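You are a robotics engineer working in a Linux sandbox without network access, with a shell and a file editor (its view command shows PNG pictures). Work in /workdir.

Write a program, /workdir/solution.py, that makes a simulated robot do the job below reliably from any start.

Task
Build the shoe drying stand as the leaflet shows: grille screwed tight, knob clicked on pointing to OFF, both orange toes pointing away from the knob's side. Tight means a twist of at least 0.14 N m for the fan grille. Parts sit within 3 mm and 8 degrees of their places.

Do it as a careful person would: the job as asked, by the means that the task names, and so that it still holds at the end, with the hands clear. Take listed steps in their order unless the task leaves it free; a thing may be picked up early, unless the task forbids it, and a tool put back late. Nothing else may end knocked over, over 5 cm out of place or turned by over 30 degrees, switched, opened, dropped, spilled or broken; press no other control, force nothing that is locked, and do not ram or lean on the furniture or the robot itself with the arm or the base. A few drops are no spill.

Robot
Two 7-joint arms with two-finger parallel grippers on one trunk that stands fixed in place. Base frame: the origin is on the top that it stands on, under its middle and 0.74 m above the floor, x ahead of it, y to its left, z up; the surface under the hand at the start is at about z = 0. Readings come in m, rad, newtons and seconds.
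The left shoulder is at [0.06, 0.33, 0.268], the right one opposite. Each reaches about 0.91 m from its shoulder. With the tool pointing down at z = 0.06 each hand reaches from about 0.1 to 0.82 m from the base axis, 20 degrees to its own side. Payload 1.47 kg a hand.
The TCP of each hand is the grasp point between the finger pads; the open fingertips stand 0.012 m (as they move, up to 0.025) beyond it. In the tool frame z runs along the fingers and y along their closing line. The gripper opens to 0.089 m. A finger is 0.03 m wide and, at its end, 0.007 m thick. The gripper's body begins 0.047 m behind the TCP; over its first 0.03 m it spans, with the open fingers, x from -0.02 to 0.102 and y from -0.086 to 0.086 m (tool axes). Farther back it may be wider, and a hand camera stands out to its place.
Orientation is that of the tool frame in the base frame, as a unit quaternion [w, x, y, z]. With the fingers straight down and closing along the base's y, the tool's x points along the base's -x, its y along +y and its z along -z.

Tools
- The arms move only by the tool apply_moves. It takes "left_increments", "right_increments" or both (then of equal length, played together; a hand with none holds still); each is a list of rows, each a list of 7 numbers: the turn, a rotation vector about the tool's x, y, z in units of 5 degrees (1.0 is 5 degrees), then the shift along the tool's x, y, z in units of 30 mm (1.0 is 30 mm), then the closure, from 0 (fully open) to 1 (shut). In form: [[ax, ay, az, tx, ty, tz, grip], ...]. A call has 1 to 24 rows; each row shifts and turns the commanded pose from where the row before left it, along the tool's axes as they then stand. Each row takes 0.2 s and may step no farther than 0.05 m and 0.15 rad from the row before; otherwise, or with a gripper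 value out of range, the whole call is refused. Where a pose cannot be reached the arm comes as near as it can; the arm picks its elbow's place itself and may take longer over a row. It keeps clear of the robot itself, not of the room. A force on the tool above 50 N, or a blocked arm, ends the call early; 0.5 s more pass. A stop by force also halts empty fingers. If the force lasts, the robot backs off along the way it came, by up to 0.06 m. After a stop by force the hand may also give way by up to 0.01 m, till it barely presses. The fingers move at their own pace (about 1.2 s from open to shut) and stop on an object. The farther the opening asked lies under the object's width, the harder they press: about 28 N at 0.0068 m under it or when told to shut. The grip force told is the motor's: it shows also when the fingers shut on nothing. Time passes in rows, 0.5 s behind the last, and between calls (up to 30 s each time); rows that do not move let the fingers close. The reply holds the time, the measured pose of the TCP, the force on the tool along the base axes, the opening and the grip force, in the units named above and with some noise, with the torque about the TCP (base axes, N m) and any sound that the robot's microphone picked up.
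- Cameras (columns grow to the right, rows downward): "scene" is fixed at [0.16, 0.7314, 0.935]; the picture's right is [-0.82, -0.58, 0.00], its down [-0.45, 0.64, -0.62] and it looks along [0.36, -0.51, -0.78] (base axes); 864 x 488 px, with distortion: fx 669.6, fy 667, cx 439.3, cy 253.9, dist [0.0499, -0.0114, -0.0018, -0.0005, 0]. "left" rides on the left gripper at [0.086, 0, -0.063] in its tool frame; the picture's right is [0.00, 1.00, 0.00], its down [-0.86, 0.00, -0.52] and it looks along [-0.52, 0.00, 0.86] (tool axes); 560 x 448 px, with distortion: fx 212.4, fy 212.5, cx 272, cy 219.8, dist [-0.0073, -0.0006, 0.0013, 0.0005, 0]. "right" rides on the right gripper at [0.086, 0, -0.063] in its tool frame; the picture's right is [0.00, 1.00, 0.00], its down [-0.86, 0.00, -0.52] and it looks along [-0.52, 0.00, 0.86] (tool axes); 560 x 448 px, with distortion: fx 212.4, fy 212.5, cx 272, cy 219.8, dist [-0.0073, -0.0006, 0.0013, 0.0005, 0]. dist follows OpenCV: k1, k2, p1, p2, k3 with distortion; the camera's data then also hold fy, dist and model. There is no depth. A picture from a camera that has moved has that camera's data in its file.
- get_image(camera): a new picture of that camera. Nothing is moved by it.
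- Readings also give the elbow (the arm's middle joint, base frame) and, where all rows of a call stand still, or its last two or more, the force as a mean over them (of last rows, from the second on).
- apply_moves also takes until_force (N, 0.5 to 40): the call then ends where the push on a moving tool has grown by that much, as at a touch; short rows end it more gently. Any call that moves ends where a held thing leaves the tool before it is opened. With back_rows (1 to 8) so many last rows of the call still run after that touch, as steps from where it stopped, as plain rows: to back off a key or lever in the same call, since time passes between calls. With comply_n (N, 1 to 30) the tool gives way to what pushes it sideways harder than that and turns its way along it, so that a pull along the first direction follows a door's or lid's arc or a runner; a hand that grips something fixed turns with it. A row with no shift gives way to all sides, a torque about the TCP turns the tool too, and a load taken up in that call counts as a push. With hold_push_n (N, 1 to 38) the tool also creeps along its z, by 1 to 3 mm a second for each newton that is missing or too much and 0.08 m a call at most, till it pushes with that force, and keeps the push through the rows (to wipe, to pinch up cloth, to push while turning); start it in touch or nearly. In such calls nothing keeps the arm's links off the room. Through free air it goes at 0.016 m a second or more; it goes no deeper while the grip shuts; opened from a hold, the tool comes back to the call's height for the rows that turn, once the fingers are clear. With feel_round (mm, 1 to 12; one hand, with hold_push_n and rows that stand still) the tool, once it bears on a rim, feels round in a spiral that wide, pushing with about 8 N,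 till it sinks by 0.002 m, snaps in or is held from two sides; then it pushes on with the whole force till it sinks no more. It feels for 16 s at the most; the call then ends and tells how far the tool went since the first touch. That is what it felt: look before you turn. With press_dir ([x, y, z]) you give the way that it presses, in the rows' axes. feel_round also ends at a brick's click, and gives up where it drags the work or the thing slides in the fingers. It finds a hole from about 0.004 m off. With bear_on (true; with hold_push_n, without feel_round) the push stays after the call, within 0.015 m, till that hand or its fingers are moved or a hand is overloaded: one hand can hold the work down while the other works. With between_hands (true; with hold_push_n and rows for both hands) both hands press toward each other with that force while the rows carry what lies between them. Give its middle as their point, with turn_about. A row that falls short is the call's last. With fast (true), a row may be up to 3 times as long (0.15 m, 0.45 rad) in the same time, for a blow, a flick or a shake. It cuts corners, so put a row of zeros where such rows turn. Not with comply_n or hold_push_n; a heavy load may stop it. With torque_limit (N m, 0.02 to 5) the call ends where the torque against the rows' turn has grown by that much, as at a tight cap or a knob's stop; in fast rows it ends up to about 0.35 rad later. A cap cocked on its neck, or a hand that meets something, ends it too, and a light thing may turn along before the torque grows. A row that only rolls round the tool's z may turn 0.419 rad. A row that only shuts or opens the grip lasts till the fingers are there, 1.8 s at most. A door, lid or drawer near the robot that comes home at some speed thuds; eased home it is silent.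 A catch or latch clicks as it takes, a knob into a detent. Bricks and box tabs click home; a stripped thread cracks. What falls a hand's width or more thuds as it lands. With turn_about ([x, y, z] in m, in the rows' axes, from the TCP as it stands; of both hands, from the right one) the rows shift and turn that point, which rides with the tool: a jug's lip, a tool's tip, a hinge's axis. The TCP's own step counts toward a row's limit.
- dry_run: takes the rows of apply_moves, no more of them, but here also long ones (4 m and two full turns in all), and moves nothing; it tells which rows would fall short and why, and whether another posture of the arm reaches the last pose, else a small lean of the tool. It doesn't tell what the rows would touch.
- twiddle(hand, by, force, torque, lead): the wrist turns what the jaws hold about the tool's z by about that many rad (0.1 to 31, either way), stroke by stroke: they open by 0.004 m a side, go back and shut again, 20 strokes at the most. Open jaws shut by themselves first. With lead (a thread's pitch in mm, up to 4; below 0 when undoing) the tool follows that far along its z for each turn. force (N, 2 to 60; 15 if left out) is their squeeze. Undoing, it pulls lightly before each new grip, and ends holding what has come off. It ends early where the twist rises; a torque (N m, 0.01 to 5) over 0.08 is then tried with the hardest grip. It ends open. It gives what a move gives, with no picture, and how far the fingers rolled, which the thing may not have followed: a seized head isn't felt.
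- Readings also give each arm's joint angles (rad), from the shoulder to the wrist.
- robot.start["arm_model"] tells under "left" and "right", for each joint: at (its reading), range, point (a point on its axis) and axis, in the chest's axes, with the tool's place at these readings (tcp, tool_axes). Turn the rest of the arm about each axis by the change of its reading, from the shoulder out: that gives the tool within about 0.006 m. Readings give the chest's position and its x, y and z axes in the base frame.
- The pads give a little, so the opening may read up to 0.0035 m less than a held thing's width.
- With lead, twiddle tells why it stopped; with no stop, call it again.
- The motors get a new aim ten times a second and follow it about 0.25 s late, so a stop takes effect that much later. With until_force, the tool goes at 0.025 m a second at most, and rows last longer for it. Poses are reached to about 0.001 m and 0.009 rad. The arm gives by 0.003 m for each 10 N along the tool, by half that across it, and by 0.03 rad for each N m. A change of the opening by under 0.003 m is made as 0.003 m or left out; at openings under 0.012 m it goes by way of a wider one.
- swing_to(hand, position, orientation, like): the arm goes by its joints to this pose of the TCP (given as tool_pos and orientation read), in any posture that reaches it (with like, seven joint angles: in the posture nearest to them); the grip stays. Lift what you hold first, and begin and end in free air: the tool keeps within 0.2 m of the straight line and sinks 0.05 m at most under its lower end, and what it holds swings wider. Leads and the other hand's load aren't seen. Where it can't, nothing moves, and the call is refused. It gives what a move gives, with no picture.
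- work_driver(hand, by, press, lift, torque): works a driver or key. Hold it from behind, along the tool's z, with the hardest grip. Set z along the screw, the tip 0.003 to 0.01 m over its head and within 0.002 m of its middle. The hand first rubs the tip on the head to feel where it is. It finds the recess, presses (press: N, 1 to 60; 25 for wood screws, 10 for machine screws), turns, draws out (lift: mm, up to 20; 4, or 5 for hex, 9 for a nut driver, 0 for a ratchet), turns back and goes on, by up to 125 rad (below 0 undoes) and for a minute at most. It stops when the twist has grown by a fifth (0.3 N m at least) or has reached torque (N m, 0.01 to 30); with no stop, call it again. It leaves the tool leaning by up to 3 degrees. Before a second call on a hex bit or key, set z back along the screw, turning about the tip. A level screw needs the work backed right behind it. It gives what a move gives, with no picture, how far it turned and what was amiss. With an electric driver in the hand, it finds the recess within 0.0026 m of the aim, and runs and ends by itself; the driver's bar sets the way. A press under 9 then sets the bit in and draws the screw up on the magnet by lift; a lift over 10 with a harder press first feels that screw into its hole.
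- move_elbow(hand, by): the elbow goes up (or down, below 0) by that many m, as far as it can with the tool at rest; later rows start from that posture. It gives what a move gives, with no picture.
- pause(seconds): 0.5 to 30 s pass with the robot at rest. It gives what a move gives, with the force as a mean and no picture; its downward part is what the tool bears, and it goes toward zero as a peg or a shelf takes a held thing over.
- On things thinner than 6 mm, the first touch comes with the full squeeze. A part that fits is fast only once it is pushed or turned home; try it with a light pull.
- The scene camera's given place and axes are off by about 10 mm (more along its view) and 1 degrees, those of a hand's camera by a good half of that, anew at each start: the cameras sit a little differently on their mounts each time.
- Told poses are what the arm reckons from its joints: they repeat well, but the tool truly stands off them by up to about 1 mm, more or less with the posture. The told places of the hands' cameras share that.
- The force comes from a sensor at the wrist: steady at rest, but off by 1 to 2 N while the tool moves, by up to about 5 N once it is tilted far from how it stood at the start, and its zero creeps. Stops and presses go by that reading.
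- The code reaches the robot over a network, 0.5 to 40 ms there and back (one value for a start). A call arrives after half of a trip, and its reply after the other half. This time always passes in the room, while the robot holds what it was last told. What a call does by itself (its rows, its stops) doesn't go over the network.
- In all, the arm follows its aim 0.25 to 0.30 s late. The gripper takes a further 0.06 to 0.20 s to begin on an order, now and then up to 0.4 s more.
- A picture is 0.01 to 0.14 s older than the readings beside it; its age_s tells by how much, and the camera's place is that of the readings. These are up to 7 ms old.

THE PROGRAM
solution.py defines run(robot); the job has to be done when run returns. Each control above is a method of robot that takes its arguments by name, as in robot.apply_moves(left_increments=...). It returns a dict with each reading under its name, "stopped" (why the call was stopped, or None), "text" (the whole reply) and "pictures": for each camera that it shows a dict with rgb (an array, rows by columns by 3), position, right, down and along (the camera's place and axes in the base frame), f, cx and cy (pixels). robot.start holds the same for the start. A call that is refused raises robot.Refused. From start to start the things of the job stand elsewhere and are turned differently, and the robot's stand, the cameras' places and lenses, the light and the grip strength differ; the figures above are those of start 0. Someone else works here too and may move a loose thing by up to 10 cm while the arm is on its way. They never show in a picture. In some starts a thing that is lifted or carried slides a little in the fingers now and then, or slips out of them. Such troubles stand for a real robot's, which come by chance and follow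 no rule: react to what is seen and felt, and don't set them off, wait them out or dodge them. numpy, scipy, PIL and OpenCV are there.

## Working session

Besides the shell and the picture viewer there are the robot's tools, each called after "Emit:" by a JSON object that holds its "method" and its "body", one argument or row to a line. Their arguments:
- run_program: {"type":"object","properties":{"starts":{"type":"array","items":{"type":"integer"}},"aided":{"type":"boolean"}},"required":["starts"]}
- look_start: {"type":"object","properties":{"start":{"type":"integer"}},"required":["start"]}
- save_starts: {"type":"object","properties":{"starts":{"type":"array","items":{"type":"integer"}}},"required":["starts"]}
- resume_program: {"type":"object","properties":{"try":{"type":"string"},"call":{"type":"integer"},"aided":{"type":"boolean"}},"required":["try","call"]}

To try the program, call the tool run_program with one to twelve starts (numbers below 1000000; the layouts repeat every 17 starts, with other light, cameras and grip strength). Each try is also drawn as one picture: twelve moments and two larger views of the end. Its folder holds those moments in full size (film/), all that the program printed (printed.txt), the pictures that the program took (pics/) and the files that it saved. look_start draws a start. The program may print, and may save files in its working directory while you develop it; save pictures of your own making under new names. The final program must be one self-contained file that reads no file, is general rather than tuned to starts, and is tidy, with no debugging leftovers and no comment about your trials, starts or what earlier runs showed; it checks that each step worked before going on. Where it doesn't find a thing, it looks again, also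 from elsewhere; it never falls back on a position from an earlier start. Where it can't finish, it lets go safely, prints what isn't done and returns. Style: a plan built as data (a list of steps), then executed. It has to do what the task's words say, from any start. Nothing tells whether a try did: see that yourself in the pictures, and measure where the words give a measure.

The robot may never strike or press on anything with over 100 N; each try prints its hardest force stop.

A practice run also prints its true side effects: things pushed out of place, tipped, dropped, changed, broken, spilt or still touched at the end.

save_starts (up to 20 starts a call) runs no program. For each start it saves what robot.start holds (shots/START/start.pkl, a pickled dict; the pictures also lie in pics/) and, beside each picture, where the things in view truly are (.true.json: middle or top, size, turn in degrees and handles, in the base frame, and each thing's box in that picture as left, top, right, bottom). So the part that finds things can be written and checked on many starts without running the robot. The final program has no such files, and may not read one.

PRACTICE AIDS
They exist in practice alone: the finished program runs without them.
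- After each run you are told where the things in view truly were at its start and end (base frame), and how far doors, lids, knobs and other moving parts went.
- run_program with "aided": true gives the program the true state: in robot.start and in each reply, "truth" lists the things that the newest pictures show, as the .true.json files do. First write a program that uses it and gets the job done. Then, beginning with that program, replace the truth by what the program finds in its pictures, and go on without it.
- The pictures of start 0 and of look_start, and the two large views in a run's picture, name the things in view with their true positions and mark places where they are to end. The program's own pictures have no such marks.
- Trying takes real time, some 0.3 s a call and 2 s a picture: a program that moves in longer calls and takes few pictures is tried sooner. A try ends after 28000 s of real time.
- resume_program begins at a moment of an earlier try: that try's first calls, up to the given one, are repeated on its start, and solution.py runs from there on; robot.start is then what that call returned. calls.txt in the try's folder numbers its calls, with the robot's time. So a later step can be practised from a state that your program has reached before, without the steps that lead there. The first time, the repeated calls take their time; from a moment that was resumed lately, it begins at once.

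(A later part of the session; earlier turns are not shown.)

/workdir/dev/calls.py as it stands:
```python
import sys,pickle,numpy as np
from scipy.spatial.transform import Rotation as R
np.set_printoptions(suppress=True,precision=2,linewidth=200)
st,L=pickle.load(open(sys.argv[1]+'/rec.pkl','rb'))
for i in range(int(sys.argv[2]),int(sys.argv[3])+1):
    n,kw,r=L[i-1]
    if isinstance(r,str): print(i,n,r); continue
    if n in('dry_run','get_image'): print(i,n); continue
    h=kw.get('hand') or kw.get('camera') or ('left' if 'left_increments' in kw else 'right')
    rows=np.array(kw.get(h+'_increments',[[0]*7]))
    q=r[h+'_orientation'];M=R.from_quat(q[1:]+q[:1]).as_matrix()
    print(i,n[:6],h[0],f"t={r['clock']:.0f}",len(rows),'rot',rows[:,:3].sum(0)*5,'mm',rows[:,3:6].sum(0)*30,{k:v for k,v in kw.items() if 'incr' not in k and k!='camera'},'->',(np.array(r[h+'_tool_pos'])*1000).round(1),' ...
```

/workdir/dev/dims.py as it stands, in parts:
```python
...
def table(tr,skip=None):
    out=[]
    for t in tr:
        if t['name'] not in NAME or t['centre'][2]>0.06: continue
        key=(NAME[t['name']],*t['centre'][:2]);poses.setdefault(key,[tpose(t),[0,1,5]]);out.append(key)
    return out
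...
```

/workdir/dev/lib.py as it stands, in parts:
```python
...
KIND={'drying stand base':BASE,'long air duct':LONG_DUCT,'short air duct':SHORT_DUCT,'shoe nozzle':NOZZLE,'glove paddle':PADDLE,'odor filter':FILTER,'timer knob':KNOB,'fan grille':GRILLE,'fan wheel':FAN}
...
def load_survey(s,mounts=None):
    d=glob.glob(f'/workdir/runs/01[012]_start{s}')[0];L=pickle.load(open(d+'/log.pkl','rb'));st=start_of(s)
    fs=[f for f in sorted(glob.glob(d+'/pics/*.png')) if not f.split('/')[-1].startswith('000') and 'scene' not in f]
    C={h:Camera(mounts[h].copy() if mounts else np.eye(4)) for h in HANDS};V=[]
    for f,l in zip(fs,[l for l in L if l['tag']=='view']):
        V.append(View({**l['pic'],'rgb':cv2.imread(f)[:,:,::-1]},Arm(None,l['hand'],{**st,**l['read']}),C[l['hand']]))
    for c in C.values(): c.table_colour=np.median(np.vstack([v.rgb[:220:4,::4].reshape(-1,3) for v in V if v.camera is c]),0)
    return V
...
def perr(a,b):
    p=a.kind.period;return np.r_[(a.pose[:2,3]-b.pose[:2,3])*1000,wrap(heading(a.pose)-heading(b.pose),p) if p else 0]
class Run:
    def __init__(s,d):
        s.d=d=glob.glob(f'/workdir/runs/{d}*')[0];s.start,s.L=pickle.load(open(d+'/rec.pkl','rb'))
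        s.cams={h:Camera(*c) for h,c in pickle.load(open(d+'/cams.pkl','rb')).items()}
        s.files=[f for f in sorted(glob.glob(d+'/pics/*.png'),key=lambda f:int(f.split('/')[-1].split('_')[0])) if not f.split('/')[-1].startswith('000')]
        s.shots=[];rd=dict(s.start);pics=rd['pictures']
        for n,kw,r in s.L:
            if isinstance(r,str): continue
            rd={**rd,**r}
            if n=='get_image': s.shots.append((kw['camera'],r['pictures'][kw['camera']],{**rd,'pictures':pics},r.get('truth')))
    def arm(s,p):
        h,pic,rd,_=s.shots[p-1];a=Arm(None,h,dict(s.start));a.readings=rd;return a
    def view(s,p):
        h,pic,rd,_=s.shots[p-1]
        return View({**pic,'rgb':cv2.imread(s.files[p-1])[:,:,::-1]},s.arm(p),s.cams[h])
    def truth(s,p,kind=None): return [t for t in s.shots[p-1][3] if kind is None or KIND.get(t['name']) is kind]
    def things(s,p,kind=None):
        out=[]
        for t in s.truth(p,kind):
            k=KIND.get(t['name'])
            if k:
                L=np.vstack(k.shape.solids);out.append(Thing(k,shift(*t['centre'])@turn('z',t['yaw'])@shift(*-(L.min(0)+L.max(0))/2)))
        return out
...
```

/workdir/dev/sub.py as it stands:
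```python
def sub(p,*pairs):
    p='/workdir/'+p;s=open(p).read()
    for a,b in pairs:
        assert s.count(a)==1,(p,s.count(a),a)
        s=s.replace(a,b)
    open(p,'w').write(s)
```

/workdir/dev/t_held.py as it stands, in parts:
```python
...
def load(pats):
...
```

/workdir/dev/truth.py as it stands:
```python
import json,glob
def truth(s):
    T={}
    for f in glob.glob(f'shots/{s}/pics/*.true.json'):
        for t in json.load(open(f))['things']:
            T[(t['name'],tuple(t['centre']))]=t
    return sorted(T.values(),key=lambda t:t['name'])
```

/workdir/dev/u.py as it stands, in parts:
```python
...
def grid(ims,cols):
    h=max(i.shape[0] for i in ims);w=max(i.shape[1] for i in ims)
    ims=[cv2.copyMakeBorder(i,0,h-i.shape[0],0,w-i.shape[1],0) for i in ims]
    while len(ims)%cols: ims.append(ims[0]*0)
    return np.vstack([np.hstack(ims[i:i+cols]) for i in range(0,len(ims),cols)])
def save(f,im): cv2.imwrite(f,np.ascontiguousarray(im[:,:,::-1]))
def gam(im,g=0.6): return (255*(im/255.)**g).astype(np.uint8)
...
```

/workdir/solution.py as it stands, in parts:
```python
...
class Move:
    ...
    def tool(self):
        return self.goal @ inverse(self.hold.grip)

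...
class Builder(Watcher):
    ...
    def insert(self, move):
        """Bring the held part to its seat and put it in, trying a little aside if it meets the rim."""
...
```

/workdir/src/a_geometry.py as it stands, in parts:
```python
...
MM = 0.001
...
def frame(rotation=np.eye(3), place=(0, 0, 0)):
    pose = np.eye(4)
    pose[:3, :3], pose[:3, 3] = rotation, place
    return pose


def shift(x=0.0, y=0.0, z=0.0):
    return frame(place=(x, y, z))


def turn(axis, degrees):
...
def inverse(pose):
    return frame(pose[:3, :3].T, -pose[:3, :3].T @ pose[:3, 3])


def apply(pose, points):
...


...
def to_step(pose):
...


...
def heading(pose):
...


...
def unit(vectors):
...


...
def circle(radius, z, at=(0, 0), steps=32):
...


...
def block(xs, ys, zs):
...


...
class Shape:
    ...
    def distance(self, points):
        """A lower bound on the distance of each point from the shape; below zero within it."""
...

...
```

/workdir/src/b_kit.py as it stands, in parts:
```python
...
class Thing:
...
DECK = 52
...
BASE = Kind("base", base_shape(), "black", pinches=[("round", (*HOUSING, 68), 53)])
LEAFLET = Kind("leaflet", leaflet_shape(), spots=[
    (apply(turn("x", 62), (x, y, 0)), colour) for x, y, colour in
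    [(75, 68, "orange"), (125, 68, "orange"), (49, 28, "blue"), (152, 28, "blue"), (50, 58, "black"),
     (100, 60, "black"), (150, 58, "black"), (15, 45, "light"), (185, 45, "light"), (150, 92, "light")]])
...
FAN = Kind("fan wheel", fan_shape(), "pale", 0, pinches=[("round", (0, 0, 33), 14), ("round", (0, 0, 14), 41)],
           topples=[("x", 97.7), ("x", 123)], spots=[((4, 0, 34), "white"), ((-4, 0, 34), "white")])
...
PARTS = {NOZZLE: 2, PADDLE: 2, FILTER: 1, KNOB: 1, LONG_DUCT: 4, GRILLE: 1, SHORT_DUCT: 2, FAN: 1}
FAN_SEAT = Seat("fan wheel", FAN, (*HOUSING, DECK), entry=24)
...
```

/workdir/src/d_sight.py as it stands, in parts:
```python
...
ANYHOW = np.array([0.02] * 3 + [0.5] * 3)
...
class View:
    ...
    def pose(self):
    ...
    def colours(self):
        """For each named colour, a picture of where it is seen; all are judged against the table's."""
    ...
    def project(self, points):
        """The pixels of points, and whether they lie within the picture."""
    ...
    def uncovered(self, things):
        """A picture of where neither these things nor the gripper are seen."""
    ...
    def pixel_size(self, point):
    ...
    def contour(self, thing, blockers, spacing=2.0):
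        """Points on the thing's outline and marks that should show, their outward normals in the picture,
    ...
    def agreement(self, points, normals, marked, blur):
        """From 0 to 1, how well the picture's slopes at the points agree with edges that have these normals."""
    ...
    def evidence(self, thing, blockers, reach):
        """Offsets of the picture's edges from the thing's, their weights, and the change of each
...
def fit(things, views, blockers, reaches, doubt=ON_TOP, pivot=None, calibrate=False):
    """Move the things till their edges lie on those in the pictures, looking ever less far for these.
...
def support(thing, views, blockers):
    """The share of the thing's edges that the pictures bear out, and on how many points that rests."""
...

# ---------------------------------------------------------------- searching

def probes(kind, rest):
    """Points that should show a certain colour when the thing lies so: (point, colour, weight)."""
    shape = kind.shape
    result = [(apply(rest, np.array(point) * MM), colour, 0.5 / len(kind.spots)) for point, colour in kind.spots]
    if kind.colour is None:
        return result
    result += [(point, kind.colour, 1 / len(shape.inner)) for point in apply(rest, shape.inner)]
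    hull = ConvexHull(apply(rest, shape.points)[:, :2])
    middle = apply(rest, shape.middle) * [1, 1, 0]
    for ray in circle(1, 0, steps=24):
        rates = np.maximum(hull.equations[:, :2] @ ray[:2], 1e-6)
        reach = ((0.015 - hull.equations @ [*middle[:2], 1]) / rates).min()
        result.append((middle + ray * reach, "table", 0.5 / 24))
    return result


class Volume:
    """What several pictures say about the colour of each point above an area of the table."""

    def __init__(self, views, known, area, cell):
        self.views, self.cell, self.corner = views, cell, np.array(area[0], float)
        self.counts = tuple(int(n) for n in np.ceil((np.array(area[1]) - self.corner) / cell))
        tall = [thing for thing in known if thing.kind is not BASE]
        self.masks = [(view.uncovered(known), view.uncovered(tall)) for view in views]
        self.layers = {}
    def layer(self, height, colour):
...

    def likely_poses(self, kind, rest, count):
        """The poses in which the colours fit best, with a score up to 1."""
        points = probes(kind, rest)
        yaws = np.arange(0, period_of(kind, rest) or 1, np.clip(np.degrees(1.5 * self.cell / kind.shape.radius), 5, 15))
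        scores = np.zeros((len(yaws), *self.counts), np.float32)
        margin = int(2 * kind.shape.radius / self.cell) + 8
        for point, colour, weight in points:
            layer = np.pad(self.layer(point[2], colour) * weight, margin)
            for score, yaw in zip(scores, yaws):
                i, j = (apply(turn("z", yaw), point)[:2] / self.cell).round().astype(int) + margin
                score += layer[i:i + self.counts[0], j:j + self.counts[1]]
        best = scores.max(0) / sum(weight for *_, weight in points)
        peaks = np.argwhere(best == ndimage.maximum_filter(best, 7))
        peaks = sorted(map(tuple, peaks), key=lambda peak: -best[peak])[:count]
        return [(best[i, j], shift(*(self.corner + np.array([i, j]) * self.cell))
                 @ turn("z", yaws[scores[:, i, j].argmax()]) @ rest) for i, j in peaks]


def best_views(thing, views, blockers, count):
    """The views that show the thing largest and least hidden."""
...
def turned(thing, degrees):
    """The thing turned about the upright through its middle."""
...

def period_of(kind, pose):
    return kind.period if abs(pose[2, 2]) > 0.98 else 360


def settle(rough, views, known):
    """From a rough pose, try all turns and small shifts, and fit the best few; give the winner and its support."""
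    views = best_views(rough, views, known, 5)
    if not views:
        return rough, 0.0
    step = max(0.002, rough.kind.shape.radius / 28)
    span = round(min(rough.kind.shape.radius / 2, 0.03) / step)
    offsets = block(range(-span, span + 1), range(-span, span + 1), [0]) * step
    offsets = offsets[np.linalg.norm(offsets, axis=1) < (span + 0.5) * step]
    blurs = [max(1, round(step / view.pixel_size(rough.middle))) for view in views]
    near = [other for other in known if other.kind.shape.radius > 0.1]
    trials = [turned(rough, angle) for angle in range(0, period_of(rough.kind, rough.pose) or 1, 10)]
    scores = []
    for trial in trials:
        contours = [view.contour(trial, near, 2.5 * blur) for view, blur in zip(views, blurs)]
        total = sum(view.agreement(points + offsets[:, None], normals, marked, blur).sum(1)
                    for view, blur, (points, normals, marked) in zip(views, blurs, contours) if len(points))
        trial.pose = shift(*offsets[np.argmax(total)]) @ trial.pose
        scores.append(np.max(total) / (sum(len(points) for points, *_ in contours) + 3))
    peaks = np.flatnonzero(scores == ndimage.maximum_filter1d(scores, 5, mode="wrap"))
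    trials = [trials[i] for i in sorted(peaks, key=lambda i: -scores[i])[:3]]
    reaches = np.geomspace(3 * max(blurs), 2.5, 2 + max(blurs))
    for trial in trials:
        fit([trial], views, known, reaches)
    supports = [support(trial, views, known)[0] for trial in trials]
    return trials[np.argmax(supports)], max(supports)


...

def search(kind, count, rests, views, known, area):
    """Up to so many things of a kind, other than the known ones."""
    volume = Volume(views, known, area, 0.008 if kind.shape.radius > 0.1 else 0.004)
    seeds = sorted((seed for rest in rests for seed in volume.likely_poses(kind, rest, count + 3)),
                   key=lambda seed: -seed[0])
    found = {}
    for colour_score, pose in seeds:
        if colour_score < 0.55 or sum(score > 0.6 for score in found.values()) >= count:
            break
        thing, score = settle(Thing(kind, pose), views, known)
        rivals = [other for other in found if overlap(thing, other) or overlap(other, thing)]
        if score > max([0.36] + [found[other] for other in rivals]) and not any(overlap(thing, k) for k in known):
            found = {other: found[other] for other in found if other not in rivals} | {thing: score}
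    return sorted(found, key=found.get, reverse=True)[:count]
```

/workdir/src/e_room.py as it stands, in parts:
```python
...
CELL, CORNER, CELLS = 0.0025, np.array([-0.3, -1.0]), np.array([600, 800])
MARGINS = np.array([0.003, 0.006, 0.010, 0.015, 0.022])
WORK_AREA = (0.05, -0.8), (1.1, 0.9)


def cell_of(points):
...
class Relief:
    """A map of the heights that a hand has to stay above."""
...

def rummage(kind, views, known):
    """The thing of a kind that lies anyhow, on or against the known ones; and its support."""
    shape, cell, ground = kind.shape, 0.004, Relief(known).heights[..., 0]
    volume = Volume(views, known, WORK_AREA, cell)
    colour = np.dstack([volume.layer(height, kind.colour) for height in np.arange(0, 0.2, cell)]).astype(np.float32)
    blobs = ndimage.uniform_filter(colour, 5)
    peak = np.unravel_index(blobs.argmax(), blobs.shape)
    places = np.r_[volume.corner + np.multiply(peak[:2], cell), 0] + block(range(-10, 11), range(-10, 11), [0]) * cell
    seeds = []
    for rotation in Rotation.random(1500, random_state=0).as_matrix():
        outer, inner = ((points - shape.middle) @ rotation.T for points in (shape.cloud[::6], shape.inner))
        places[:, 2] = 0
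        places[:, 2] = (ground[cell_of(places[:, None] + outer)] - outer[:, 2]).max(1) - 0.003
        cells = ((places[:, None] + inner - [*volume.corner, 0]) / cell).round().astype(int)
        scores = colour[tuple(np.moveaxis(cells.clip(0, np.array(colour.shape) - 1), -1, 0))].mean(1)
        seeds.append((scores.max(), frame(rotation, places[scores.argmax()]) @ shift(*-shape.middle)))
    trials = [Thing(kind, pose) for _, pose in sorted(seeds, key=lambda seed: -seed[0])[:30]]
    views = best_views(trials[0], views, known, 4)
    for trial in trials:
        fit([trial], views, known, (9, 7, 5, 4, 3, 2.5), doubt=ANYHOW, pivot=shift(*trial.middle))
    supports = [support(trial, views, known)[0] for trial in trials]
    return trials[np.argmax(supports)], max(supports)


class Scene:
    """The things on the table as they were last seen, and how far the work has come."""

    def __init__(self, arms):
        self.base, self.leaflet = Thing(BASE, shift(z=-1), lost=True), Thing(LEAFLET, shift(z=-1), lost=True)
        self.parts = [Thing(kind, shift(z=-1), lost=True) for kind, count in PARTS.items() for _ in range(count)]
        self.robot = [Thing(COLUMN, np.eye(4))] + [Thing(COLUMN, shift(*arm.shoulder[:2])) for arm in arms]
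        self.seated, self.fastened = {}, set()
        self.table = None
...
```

```bash
cd /workdir && grep -A12 "TAKE #396" runs/020_start12/trace.txt | cut -c1-200; python dev/calls.py runs/020_start12 409 416; python - <<'EOF'
exec(open('/workdir/dev/lib.py').read())
R=Run('020_start12')
ims=[]
for p in (107,109,110,111):
    v=R.view(p);ims.append(cv2.resize(u.gam(v.rgb[120:400,130:430],.7),None,fx=1.3,fy=1.3))
u.save('pics/a.jpg',u.grid(ims,4))
for p in (107,108,109,110,111): print(p,[(t['name'],t['centre'],t.get('tilt')) for t in R.truth(p) if t['name'] in('fan grille','fan wheel')])
EOF
```

```text
TAKE #396 t=707.5 grille right [ 0.6  35.09  0.03 -0.   -0.    9.91] cost 0.6
    held p109 w=0.0592 err=[-1.5 -1.5  0.1] yaw=0 tilt=0 grip [-0.   0.1 27.3]
  INSERT grille [ 0.53 20.14  0.1   0.11 -0.02 13.31] home z=0.0983
    regauge p110 sup=0.49  err=[-1.3 -1.  -0.2] yaw=0 tilt=0
    gauge grille p111 inf sup=0.09 err=[ -9.2 -11.8   0.6] yaw=0 tilt=42
!!! TROUBLE #417 p111 the grille does not sit rightly
LOOK AT [ 0.57 -0.14  0.09]
    gauge grille p115 inf sup=0.11 err=[ -8.1 -10.5   1.2] yaw=0 tilt=42
   still lost grille
SURVEY
  SWING left [-0.995, 0.965, 2.047, 1.569, -0.906, 1.955, -1.412]
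     -> [-0.138, -0.049, 0.305, 1.658, 0.01, 1.531, -2.1] [   0.46   -9.99    0.38    0.32   -0.06 -119.7 ]
    gauge grille p129 inf sup=0.11 err=[ -7.4 -10.4   1.4] yaw=0 tilt=42
409 apply_ r t=722 4 rot [-0.01  0.02 11.22] mm [-92.82 129.94  -0.31] {} -> [ 562.8 -144.5  145.6] z [-0.2 -0.3] yaw -146.4 F [0.0, -0.1, -0.3] w 0.0592 elb  
410 apply_ r t=722 1 rot [0.26 0.33 0.16] mm [-1.94  0.81 15.31] {} -> [ 561.6 -147.   131. ] z [0.3 0.2] yaw -146.4 F [-0.1, -0.1, -0.5] w 0.0592 elb  
411 get_image
412 apply_ r t=725 2 rot [ 0.09 -0.32  0.31] mm [ 4.81 -2.01 13.73] {'until_force': 6} -> [ 563.6 -142.9  117.3] z [-0.2  0.5] yaw -146.9 F [0.0, -0.2, -0.2] w 0.0592 elb  
413 apply_ r t=726 1 rot [-0.44 -0.12 -0.19] mm [0.92 0.37 8.  ] {'until_force': 6} -> [ 565.1 -143.2  108.7] z [-0.1 -0.1] yaw -146.9 F [0.0, -0.2, -0.4] w 0.0592 elb  
414 apply_ r t=727 3 rot [ 0.18  0.19 -0.19] mm [-0.14 -0.78  5.4 ] {'until_force': 6} -> [ 565.2 -142.2  105.3] z [-0.1 -0. ] yaw -146.3 F [-0.9, -0.7, 3.4] w 0.0592 elb  
415 apply_ r t=728 1 rot [0. 0. 0.] mm [0. 0. 0.] {} -> [ 564.9 -142.2  103.2] z [0.3 0.3] yaw -146.3 F [0.0, -0.2, -0.2] w 0.0721 elb  
416 apply_ r t=729 3 rot [-0. -0.  0.] mm [  0.28  -0.08 -40.28] {} -> [ 564.7 -142.5  143.6] z [0.3 0.3] yaw -146.4 F [-0.1, -0.1, -0.3] w 0.0721 elb  
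107 [('fan wheel', [0.561, -0.145, 0.069], 0), ('fan grille', [0.549, 0.014, 0.011], 0)]
108 [('fan wheel', [0.561, -0.145, 0.069], 0), ('fan grille', [0.549, 0.014, 0.011], 0)]
109 [('fan wheel', [0.561, -0.145, 0.069], 0), ('fan grille', [0.55, 0.013, 0.011], 0)]
110 [('fan wheel', [0.561, -0.145, 0.069], 0), ('fan grille', [0.563, -0.146, 0.115], 0)]
111 [('fan wheel', [0.561, -0.145, 0.069], 0), ('fan grille', [0.57, -0.135, 0.08], 42)]
```

View /workdir/pics/a.jpg

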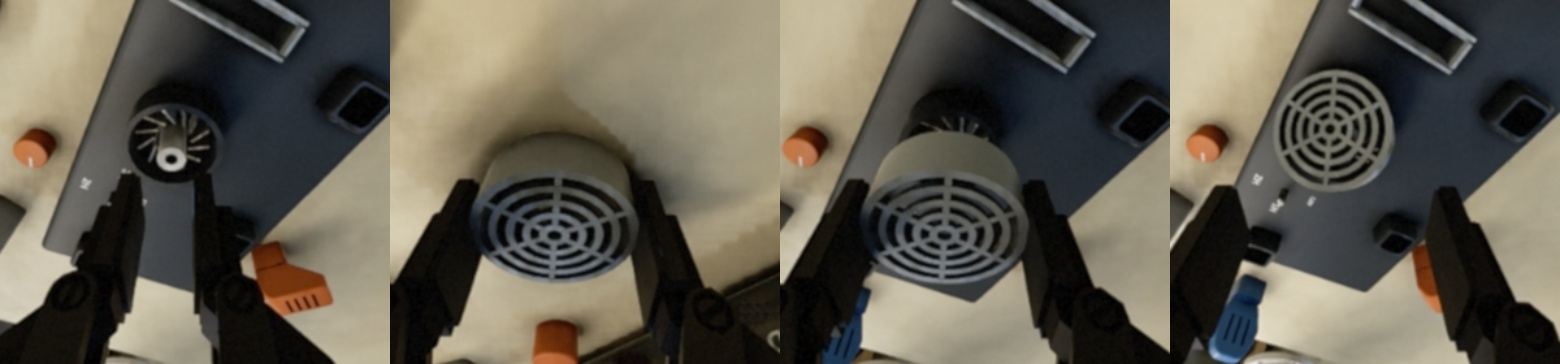

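```bash
cd /workdir && python - <<'EOF'
exec(open('/workdir/dev/lib.py').read())
R=Run('020_start12')
v=R.view(110);T=R.things(110);b=[t for t in T if t.kind is BASE][0];print(b.pose[:3,3],heading(b.pose))
b=Thing(BASE,shift(*b.pose[:2,3])@turn('z',heading(b.pose)))
oth=[t for t in T if t.kind is not BASE and t.kind is not FAN]
ims=[]
for d in (0,1):
    body=[Thing(BASE,b.pose),Thing(FAN,FAN_SEAT.pose(b))]
    if d: fit(body,[v],body+oth,(7,5,3,2),pivot=shift(*b.middle))
    print(perr(body[0],b),[support(x,[v],body+oth) for x in body])
    im=cv2.resize(u.gam(v.rgb.clip(0,255),.6),None,fx=2,fy=2,interpolation=cv2.INTER_CUBIC)
    for t in body:
        o,w,p,_=v.evidence(t,body+oth,3)
        for q,oo,ww in zip(v.project(p)[0],o,w): cv2.circle(im,tuple(int(x) for x in (q+.5)*2),1,(0,255,0) if abs(oo)<1 and ww>.1 else (255,0,0),-1)
    ims.append(im[:800,200:1000])
u.save('pics/a.jpg',u.grid(ims,2))
print({h:to_step(c.correction)*[1e3,1e3,1e3,57,57,57] for h,c in R.cams.items()})
EOF
grep -E "found base|review base" runs/020_start12/trace.txt | cut -c1-150 | tail -12
```

```text
[ 0.56 -0.18  0.  ] -176.0
[0. 0. 0.] [(np.float64(0.38140198850702295), 588), (0.0, 0)]
[-0.04 -1.69 -0.01] [(np.float64(0.6785264958553604), 585), (0.0, 0)]
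{'left': array([ 6.07,  3.34, -7.23,  0.22, -0.41,  0.34]), 'right': array([ 7.65,  0.06,  2.67, -0.08, -0.38, -0.31])}
```

View /workdir/pics/a.jpg

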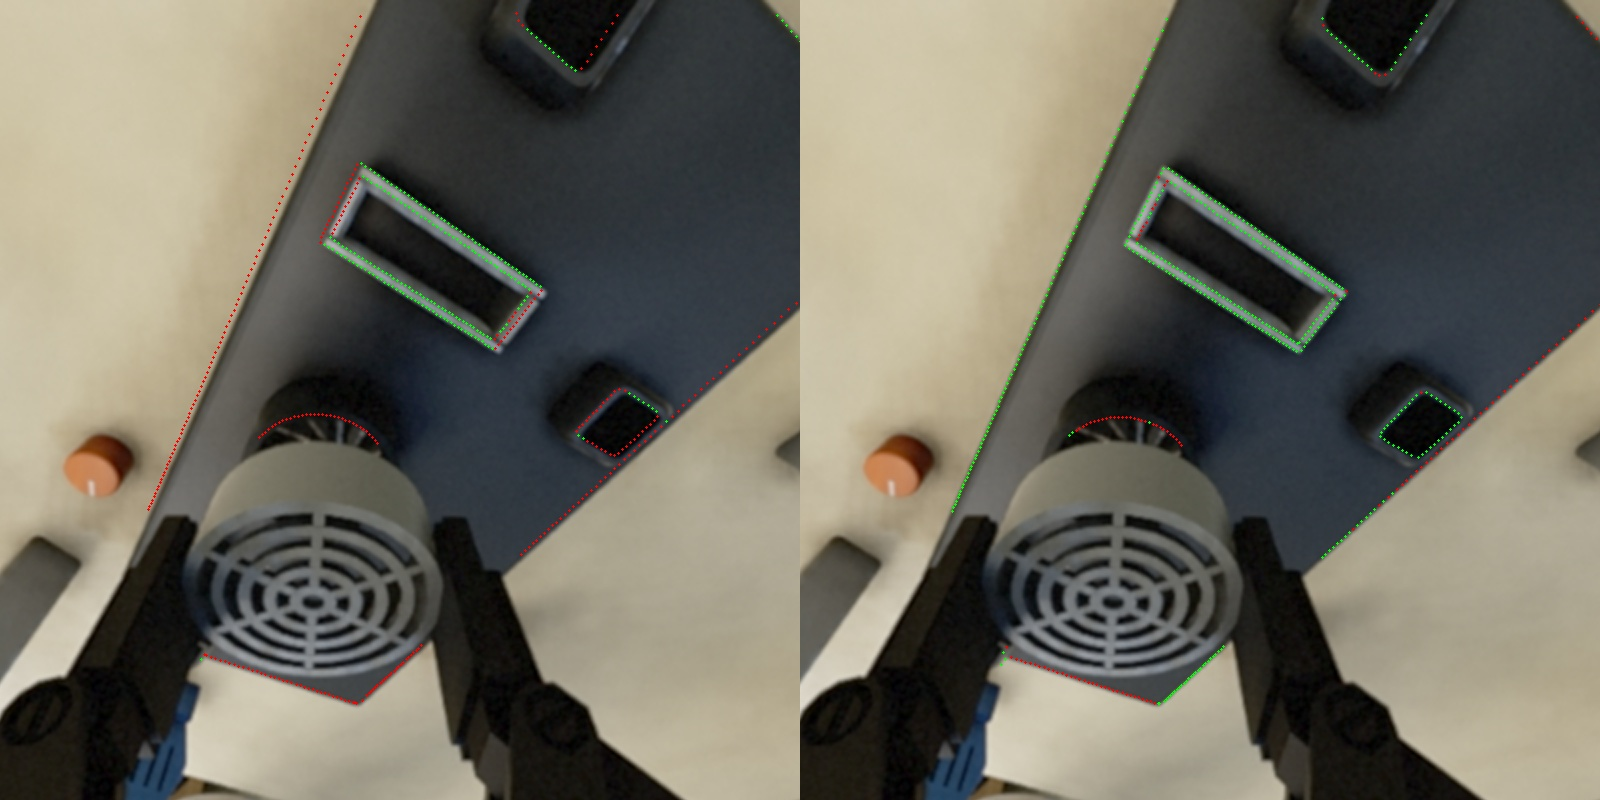

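```bash
cd /workdir && ls runs/020_start12; cat > dev/replay.py <<'EOF'
"""replay(run, upto_pic, hook): run that try's program on its recorded replies"""
import sys,glob,pickle,os,cv2,numpy as np
class Done(BaseException): pass
class Fake:
    class Refused(Exception): pass
    def __init__(s,d,upto):
        s.d=d;s.start,s.L=pickle.load(open(d+'/rec.pkl','rb'));s.i=0;s.p=0;s.upto=upto
        s.files=[f for f in sorted(glob.glob(d+'/pics/*.png'),key=lambda f:int(f.split('/')[-1].split('_')[0])) if not f.split('/')[-1].startswith('000')]
    def __getattr__(s,name):
        def call(**kw):
            if s.p>=s.upto: raise Done
            n,k,r=s.L[s.i];s.i+=1;assert n==name,(s.i,n,name)
            if isinstance(r,str): raise s.Refused(r)
            if n=='get_image':
                r=dict(r);c=k['camera'];r['pictures']={c:{**r['pictures'][c],'rgb':cv2.imread(s.files[s.p])[:,:,::-1]}};s.p+=1
            return r
        return call
def replay(run,upto,hook=None,src='/workdir/solution.py'):
    d=glob.glob(f'/workdir/runs/{run}')[0];G={};exec(open(src).read(),G);f=Fake(d,upto);G['_rec']=G['_Rec'](f)
    if hook: hook(G,f)
    os.chdir('/tmp')
    try: G['_run'](G['_rec'])
    except Done: pass
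    os.chdir('/workdir');return G,G['_B'][0]
EOF
cp solution.py dev/sol020.py; python - <<'EOF'
import sys;sys.path.insert(0,'dev')
from replay import *
np.set_printoptions(suppress=True,precision=4)
def hook(G,f):
    old=G['Scene'].move
    def move(s,t,p):
        if f.p>=106 and t is s.base: print(f.p,t.pose[:2,3],G['heading'](t.pose),'->',p[:2,3],G['heading'](p))
        old(s,t,p)
    G['Scene'].move=move
    o2=G['Builder'].sink
    def sink(s,arm,tool,seat):
        if f.p>=106: print('sink',tool[:3,3],seat.pose(s.scene.base)[:3,3],s.hold.grip[:3,3])
        return o2(s,arm,tool,seat)
    G['Builder'].sink=sink
G,b=replay('020_start12',111,hook,'dev/sol020.py')
EOF
```

```text
calls.txt
cams.pkl
film
film.png
pics
printed.txt
rec.pkl
solution.py
trace.txt
updates.pkl
drop fan wheel: Trouble at 'put the fan wheel on its pin': injected
Trouble at 'lay out the parts that are hard to get at': the fan wheel is not where it was
Trouble at 'lay out the parts that are hard to get at': the fan wheel is not where it was
106 [ 0.5648 -0.1801] -176.100308232682 -> [ 0.564  -0.1782] -176.16142521881935
sink [ 0.5621 -0.1462  0.0998] [ 0.5619 -0.1463  0.052 ] [-0.0003  0.      0.0478]
107 [ 0.564  -0.1782] -176.16142521881935 -> [ 0.5638 -0.1783] -176.15173928401384
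108 [ 0.5638 -0.1783] -176.15173928401384 -> [ 0.5591 -0.1827] -176.20535836093904
110 [ 0.5591 -0.1827] -176.20535836093904 -> [ 0.562 -0.179] -176.35621190367644
sink [ 0.5645 -0.1426  0.0983] [ 0.5599 -0.147   0.071 ] [-0.      0.0001  0.0273]
111 [ 0.562 -0.179] -176.35621190367644 -> [ 0.5637 -0.1787] -176.0791044389035
Trouble at 'set the grille on the housing': the grille does not sit rightly
```

```bash
cd /workdir && sed -i "s#def replay(run,upto,hook=None,src='/workdir/solution.py'):#def replay(run,upto,hook=None):#; s#exec(open(src).read(),G)#exec(open(d+'/solution.py').read(),G)#" dev/replay.py && rm dev/sol020.py && python - <<'EOF'
exec(open('/workdir/dev/lib.py').read())
ims=[]
for r,ps in (('020_start11',(35,37)),('020_start13',(92,94,106,108)),('020_start14',(61,66))):
    R=Run(r)
    for p in ps:
        ims.append(u.gam(R.view(p).rgb[:400,30:530],.7))
    print(r,[(t['name'][:9],t['centre'],t.get('tilt')) for t in R.truth(ps[-1]) if t['name'] in('long air duct','drying stand base')][:5] if '13' in r else '')
    if '13' in r: print([(t['name'][:9],t['centre'],t.get('tilt')) for t in R.truth(94) if t['name'] in('long air duct',)])
u.save('pics/a.jpg',u.grid(ims,4))
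EOF
```

```text
020_start11 
020_start13 [('drying st', [0.581, -0.005, 0.039], 0), ('long air ', [0.524, -0.129, 0.1], 0), ('long air ', [0.422, 0.098, 0.017], 90), ('long air ', [0.637, 0.105, 0.1], 0), ('long air ', [0.558, 0.129, 0.1], 0)]
[('long air ', [0.401, -0.25, 0.048], 0), ('long air ', [0.422, 0.098, 0.017], 90), ('long air ', [0.584, 0.355, 0.048], 0), ('long air ', [0.325, 0.075, 0.048], 0)]
020_start14 
```

View /workdir/pics/a.jpg

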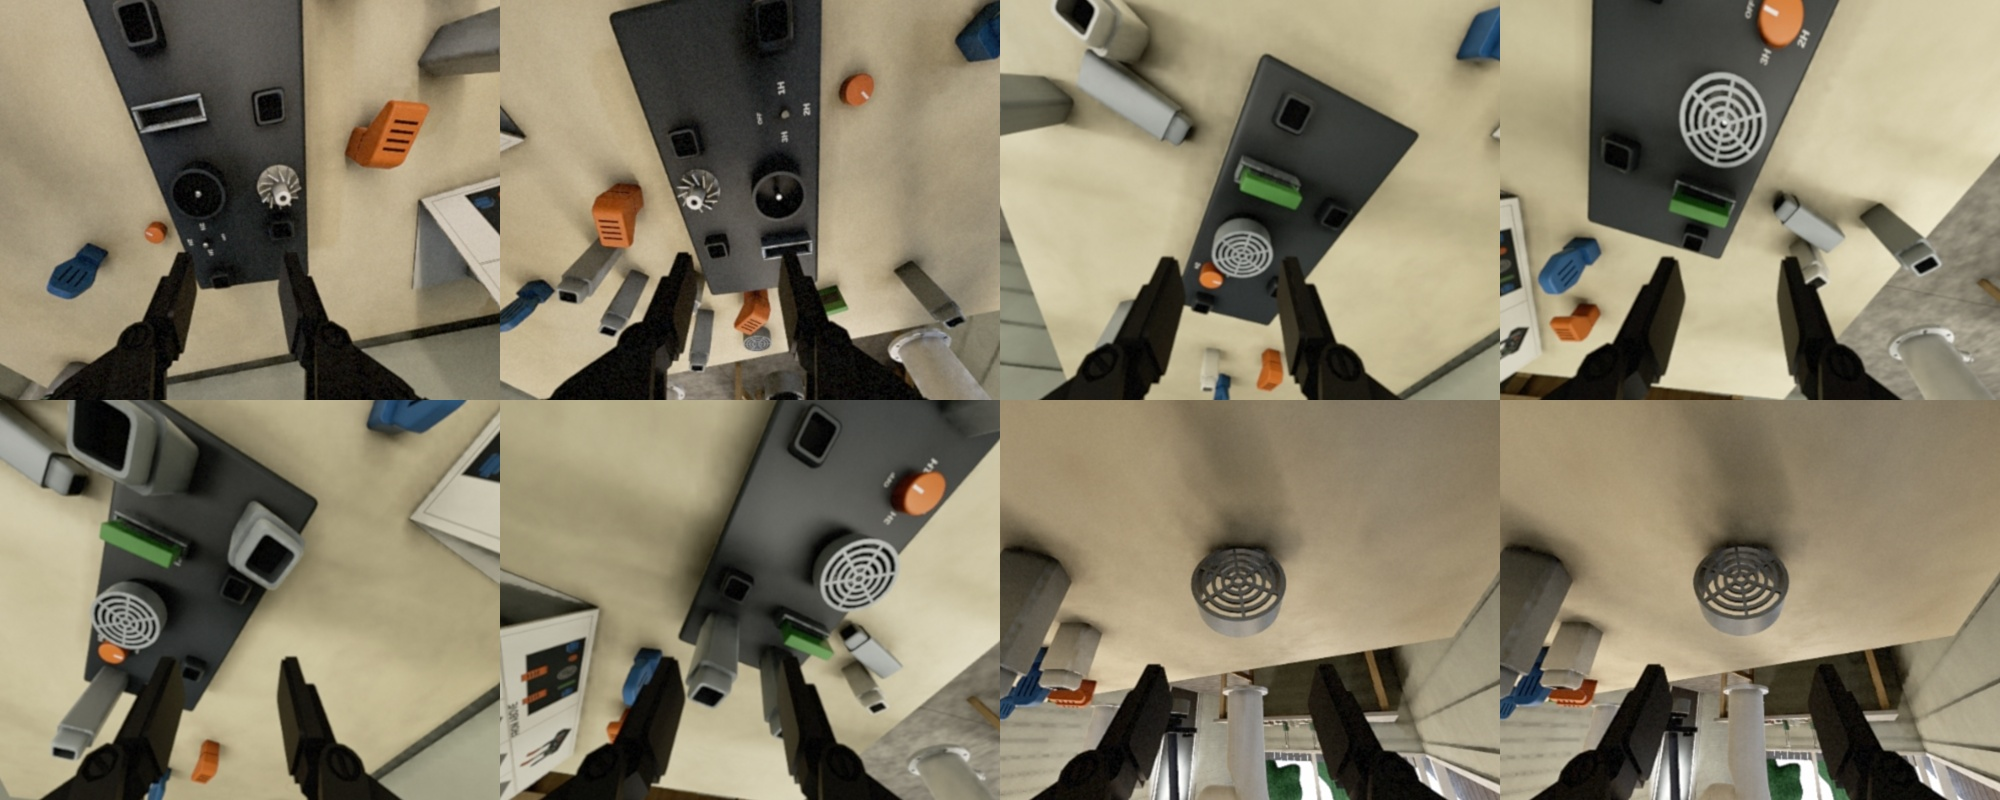

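```bash
cd /workdir && python - <<'EOF'
import sys;sys.path.insert(0,'dev')
from sub import sub
s=open('src/d_sight.py').read()
a=s.index("def settle(rough, views, known):")
b=s.index("    peaks = np.flatnonzero(scores ==")
s=s[:a]+'''def slide(trial, views, blurs, blockers, offsets):
    """Shift a thing by that offset which lays its edges best on the blurred pictures'; tell how well they agree."""
    contours = [view.contour(trial, blockers, 2.5 * blur) for view, blur in zip(views, blurs)]
    total = sum(view.agreement(points + offsets[:, None], normals, marked, blur).sum(1)
                for view, blur, (points, normals, marked) in zip(views, blurs, contours) if len(points))
    trial.pose = shift(*offsets[np.argmax(total)]) @ trial.pose
    return np.max(total) / (sum(len(points) for points, *_ in contours) + 3)


def settle(rough, views, known):
    """From a rough pose, try all turns and small shifts, and fit the best few; give the winner and its support."""
    views = best_views(rough, views, known, 5)
    if not views:
        return rough, 0.0
    step = max(0.002, rough.kind.shape.radius / 28)
    span = round(min(rough.kind.shape.radius / 2, 0.03) / step)
    offsets = block(range(-span, span + 1), range(-span, span + 1), [0]) * step
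    offsets = offsets[np.linalg.norm(offsets, axis=1) < (span + 0.5) * step]
    blurs = [max(1, round(step / view.pixel_size(rough.middle))) for view in views]
    near = [other for other in known if other.kind.shape.radius > 0.1]
    trials = [turned(rough, angle) for angle in range(0, rough.kind.period or 1, 10)]
    scores = [slide(trial, views, blurs, near, offsets) for trial in trials]
'''+s[b:]
open('src/d_sight.py','w').write(s)
sub('src/d_sight.py',('''def period_of(kind, pose):
    return kind.period if abs(pose[2, 2]) > 0.98 else 360


''',''),
('''def probes(kind, rest):
    """Points that should show a certain colour when the thing lies so: (point, colour, weight)."""
    shape = kind.shape
    result = [(apply(rest, np.array(point) * MM), colour''','''def probes(kind):
    """Points that should show a certain colour when the thing stands on the table: (point, colour, weight)."""
    shape = kind.shape
    result = [(np.array(point) * MM, colour'''),
('for point in apply(rest, shape.inner)]','for point in shape.inner]'),
('''    hull = ConvexHull(apply(rest, shape.points)[:, :2])
    middle = apply(rest, shape.middle) * [1, 1, 0]
''','''    hull, middle = ConvexHull(shape.points[:, :2]), shape.middle * [1, 1, 0]
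'''),
('''    def likely_poses(self, kind, rest, count):
        """The poses in which the colours fit best, with a score up to 1."""
        points = probes(kind, rest)
        yaws = np.arange(0, period_of(kind, rest) or 1,''','''    def likely_poses(self, kind, count):
        """The upright poses in which the colours fit best, with a score up to 1."""
        points = probes(kind)
        yaws = np.arange(0, kind.period or 1,'''),
('''        peaks = np.argwhere(best == ndimage.maximum_filter(best, 7))
        peaks = sorted(map(tuple, peaks), key=lambda peak: -best[peak])[:count]
        return [(best[i, j], shift(*(self.corner + np.array([i, j]) * self.cell))
                 @ turn("z", yaws[scores[:, i, j].argmax()]) @ rest) for i, j in peaks]
''','''        return [(best[i, j], shift(*(self.corner + np.array([i, j]) * self.cell))
                 @ turn("z", yaws[scores[:, i, j].argmax()])) for i, j in summits(best, 7)[:count]]
'''),
('''class Volume:''','''def summits(scores, width):
    """The cells that score best within a window, the best first."""
    return sorted(map(tuple, np.argwhere(scores == ndimage.maximum_filter(scores, width))), key=lambda at: -scores[at])


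class Volume:'''),
('''def search(kind, count, rests, views, known, area):
    """Up to so many things of a kind, other than the known ones."""
    volume = Volume(views, known, area, 0.008 if kind.shape.radius > 0.1 else 0.004)
    seeds = sorted((seed for rest in rests for seed in volume.likely_poses(kind, rest, count + 3)),
                   key=lambda seed: -seed[0])
    found = {}
    for colour_score, pose in seeds:
''','''def search(kind, count, views, known):
    """Up to so many things of a kind that stand on the table, other than the known ones."""
    volume = Volume(views, known, WORK_AREA, 0.008 if kind.shape.radius > 0.1 else 0.004)
    found = {}
    for colour_score, pose in volume.likely_poses(kind, count + 3):
'''),
('''# ---------------------------------------------------------------- searching
''','''# ---------------------------------------------------------------- searching

WORK_AREA = (0.05, -0.8), (1.1, 0.9)

'''))
s=open('src/e_room.py').read()
s=s.replace("WORK_AREA = (0.05, -0.8), (1.1, 0.9)\n","")
a=s.index("def rummage(");b=s.index("class Scene:")
s=s[:a]+'''def attitudes(kind):
    """Turns that cover all the ways in which a thing can lie."""
    tilts = [turn("x", tilt) @ turn("z", angle) for tilt in range(15, 180, 15)
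             for angle in np.arange(0, kind.period or 1, 18 / np.sin(np.radians(tilt)))]
    return [(turn("z", yaw) @ tilt)[:3, :3] for tilt in kind.rests + tilts for yaw in range(0, 360, 15)]


def sightings(kind, views, known, table):
    """For each of the few patches of a part's colour that nothing known accounts for,
    the poses in which the part, lying on whatever is there, would fill it."""
    shape, cell, ground = kind.shape, 0.004, Relief(known).heights[..., 0]
    volume = Volume(views, known, WORK_AREA, cell)
    colour = np.dstack([volume.layer(height, "pale" if kind.colour in ("grey", "white") else kind.colour)
                        for height in np.arange(0, 0.2, cell)]).astype(np.float32)
    places = np.moveaxis(np.mgrid[:colour.shape[0], :colour.shape[1]], 0, -1) * cell + volume.corner
    above = np.arange(colour.shape[2]) * cell - ground[cell_of(places)][..., None]
    patches = (ndimage.uniform_filter(colour, 5) * (abs(above - 0.02) < 0.025)).max(2) * table[cell_of(places)]
    outer = (shape.cloud - shape.middle - 0.004 * unit(shape.cloud - shape.middle))[::4]
    for at in summits(patches, 25)[:3]:
        around, seeds = np.r_[places[at], 0] + block(range(-11, 12), range(-11, 12), [0]) * cell, []
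        for rotation in attitudes(kind) if patches[at] > 0.4 else []:
            points = outer @ rotation.T
            around[:, 2] = (ground[cell_of(around[:, None] + points)] - points[:, 2]).max(1)
            cells = (around[:, None] + (shape.inner - shape.middle) @ rotation.T - [*volume.corner, 0]) / cell
            scores = ndimage.map_coordinates(colour, cells.T, order=0).mean(0)
            seeds.append((scores.max(), frame(rotation, around[scores.argmax()]) @ shift(*-shape.middle)))
        if seeds:
            yield [Thing(kind, pose) for _, pose in sorted(seeds, key=lambda seed: -seed[0])[:500]]


def come_to_rest(thing):
    """The thing put just into one of its rests on the table or the deck, if it is that near to one; else None."""
    for rest, level in itertools.product(thing.kind.rests, (0, DECK * MM)):
        for angle in range(0, 360, thing.kind.period or 3):
            pose = shift(z=level) @ rest @ turn("z", angle)
            height = apply(pose, thing.kind.shape.middle)[2]
            if pose[2, :3] @ thing.pose[2, :3] > 0.985 and abs(height - thing.middle[2]) < 0.006:
                pose = turn("z", heading(thing.pose @ inverse(pose))) @ pose
                return Thing(thing.kind, shift(*(thing.middle - apply(pose, thing.kind.shape.middle))[:2]) @ pose)
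    return None


def rummage(trials, views, known):
    """From rough poses of a part, the one that the pictures bear out best, and its support."""
    middle, radius = trials[0].middle, trials[0].kind.shape.radius
    near = [thing for thing in known if np.linalg.norm(thing.middle - middle) < thing.kind.shape.radius + 0.12]
    views = best_views(trials[0], views, near, 4)
    if not views:
        return trials[0], 0.0
    blurs = [max(1, round(0.003 / view.pixel_size(middle))) for view in views]
    offsets = block(range(-3, 4), range(-3, 4), (-1, 0, 1)) * 0.003
    trials = sorted(trials, key=lambda trial: -slide(trial, views, blurs, near, offsets))
    results = []
    for trial in trials:
        if len(results) < 16 and all(np.linalg.norm(trial.middle - other.middle) > 0.004
                                     or trial.pose[:3, 2] @ other.pose[:3, 2] < 0.99
                                     or trial.pose[2, :3] @ other.pose[2, :3] < 0.9 for *_, other in results):
            fit([trial], views, near, (8, 6, 5, 4, 3, 2.5), doubt=ANYHOW, pivot=shift(*trial.middle))
            resting = come_to_rest(trial)
            if resting:
                fit([resting], views, near, (4, 3, 2.5))
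            for thing, bonus in [(trial, 0)] + [(resting, 0.06)] * bool(resting):
                share, count = support(thing, views, near)
                points = apply(thing.pose, thing.kind.shape.inner)
                sunk = np.any([points[:, 2] < 0] + [other.kind.shape.distance(apply(inverse(other.pose), points)) < 0
                                                    for other in near], axis=0).mean()
                results.append(((share + bonus - sunk / 2 - 0.3) * count, share, thing))
    _, share, thing = max(results, key=lambda result: result[0])
    return thing, share


'''+s[b:]
open('src/e_room.py','w').write(s)
EOF
cat > dev/t_rum.py <<'EOF'
exec(open('/workdir/dev/lib.py').read())
NAME={v:k for k,v in KIND.items()}
def cases(pattern):
    for d in sorted(glob.glob(f'/workdir/runs/{pattern}/updates.pkl')):
        R=Run(d.split('/')[-2]);seen=[]
        for n,U in enumerate(pickle.load(open(d,'rb'))):
            if len(U['pics'])!=4: continue
            T={}
            for p in U['pics']:
                for t in R.truth(p):
                    if t['name'] in KIND: T[t['name'],tuple(np.round(t['centre'],2))]=t
            T=list(T.values());tcp=R.arm(U['pics'][0]).pose[:3,3]
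            kinds=[BASE,LEAFLET]+[k for k,c in PARTS.items() for _ in range(c)]
            for i,(name,pose,lost) in enumerate(U['before']):
                if not lost or i<2: continue
                k=kinds[i];known=[Thing(kinds[j],p) for j,(_,p,l) in enumerate(U['before']) if j!=i and not l]
                c=[t for t in T if KIND[t['name']] is k and not any(o.kind is k and np.linalg.norm(o.middle-t['centre'])<.02 for o in known)]
                if not c: continue
                t=min(c,key=lambda t:np.linalg.norm(t['centre'][:2]-tcp[:2]));dist=np.linalg.norm(t['centre'][:2]-tcp[:2]);key=(name,tuple(np.round(t['centre'],2)),round(dist,1))
                if dist>.35 or key in seen: continue
                seen.append(key);yield R,n,U,k,known,c,t,dist
if __name__=='__main__':
  for j,(R,n,U,k,known,c,t,dist) in enumerate(cases(sys.argv[1])):
    if len(sys.argv)>2 and not eval(sys.argv[2]): continue
    V=[R.view(p) for p in U['pics']];table=np.unpackbits(U['table']).reshape(CELLS);t0=time.time();res=[]
    for trials in sightings(k,V,known,table):
        f,sh=rummage(trials,V,known);L=np.vstack(k.shape.solids);m=apply(f.pose,(L.min(0)+L.max(0))/2)
        tt=min(c,key=lambda t:np.linalg.norm(m-t['centre']))
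        res.append(f"{sh:.2f} e={np.linalg.norm(m-tt['centre'])*1000:.0f} t={np.degrees(np.arccos(np.clip(f.pose[2,2],-1,1))):.0f}/{tt.get('tilt')}")
        if sh>.6: break
    print(j,R.d[-11:],f'U{n}',k.name,f"z={t['centre'][2]} d={dist:.2f} {time.time()-t0:.0f}s |",' | '.join(res),flush=True)
EOF
(timeout 560 python dev/t_rum.py '020*' 'j%2==0' > /tmp/r0.txt 2>&1 & timeout 560 python dev/t_rum.py '020*' 'j%2==1' > /tmp/r1.txt 2>&1; wait); sort -n /tmp/r0.txt /tmp/r1.txt
```

```text
0 020_start11 U0 fan wheel z=0.069 d=0.04 9s | 0.06 e=111 t=123/0 | 0.06 e=111 t=123/0 | 0.06 e=111 t=123/0
1 020_start12 U0 fan wheel z=0.026 d=0.06 9s | 0.15 e=116 t=123/36 | 0.15 e=116 t=123/36 | 0.15 e=116 t=123/36
2 020_start12 U2 fan wheel z=0.026 d=0.02 9s | 0.40 e=3 t=38/36 | 0.19 e=134 t=98/36 | 0.34 e=331 t=166/36
3 020_start12 U5 fan wheel z=0.026 d=0.25 7s | 0.31 e=492 t=51/36 | 0.41 e=418 t=52/36 | 0.29 e=426 t=45/36
4 020_start12 U8 grille z=0.08 d=0.01 15s | 0.24 e=61 t=118/42 | 0.24 e=61 t=118/42 | 0.24 e=61 t=118/42
5 020_start12 U10 grille z=0.011 d=0.00 13s | 0.56 e=8 t=176/180 | 0.56 e=8 t=176/180 | 0.56 e=8 t=176/180
6 020_start12 U11 grille z=0.011 d=0.00 13s | 0.46 e=2 t=143/0 | 0.46 e=2 t=143/0 | 0.46 e=2 t=143/0
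7 020_start12 U12 grille z=0.03 d=0.05 13s | 0.14 e=181 t=180/90 | 0.14 e=181 t=180/90 | 0.14 e=181 t=180/90
8 020_start12 U16 grille z=0.03 d=0.32 12s | 0.15 e=198 t=167/90 | 0.15 e=198 t=167/90 | 0.31 e=154 t=25/90
9 020_start13 U1 fan wheel z=0.017 d=0.13 10s | 0.11 e=162 t=123/0 | 0.11 e=162 t=123/0 | 0.11 e=162 t=123/0
10 020_start13 U2 grille z=0.011 d=0.13 4s | 0.61 e=1 t=180/180
11 020_start13 U3 long duct z=0.017 d=0.11 25s | 0.52 e=0 t=90/90 | 0.52 e=0 t=90/90 | 0.52 e=0 t=90/90
12 020_start13 U4 long duct z=0.1 d=0.06 26s | 0.12 e=170 t=163/0 | 0.12 e=170 t=163/0 | 0.12 e=174 t=154/0
13 020_start13 U6 long duct z=0.017 d=0.31 20s | 0.44 e=2 t=90/90 | 0.50 e=43 t=62/90 | 0.37 e=92 t=33/90
14 020_start13 U8 long duct z=0.017 d=0.24 8s | 0.72 e=1 t=90/90
15 020_start13 U38 long duct z=0.017 d=0.00 8s | 0.61 e=0 t=90/90
16 020_start13 U42 long duct z=0.017 d=0.06 8s | 0.60 e=0 t=90/90
17 020_start13 U43 long duct z=0.017 d=0.32 7s | 0.82 e=1 t=90/90
18 020_start14 U1 grille z=0.011 d=0.08 13s | 0.57 e=8 t=171/180 | 0.57 e=8 t=171/180 | 0.57 e=8 t=171/180
19 020_start14 U2 grille z=0.03 d=0.00 4s | 0.71 e=0 t=90/90
```

```bash
cd /workdir && python - <<'EOF'
exec(open('/workdir/dev/t_rum.py').read().split("if __name__")[0])
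ims=[]
for j,(R,n,U,k,known,c,t,dist) in enumerate(cases('020*')):
    if j in(0,4,7,12):
        row=[]
        for p in U['pics'][:3:2]:
            v=R.view(p);rel=(v.rgb+4)/(v.camera.table_colour+4);l=rel.mean(2)
            hm=cv2.applyColorMap((l.clip(0,1)*255).astype(np.uint8),cv2.COLORMAP_TURBO)[:,:,::-1]
            im=u.gam(v.rgb,.7).copy();m=v.colours['pale']*v.uncovered([x for x in known if x.kind is not BASE])>0;im[m]=im[m]*.5+np.array([127,0,0])
            row+=[im[:380,40:520],hm[:380,40:520]]
        ims+=row
u.save('pics/a.jpg',cv2.resize(u.grid(ims,4),None,fx=.85,fy=.85))
EOF
```

```text
(no output)
```

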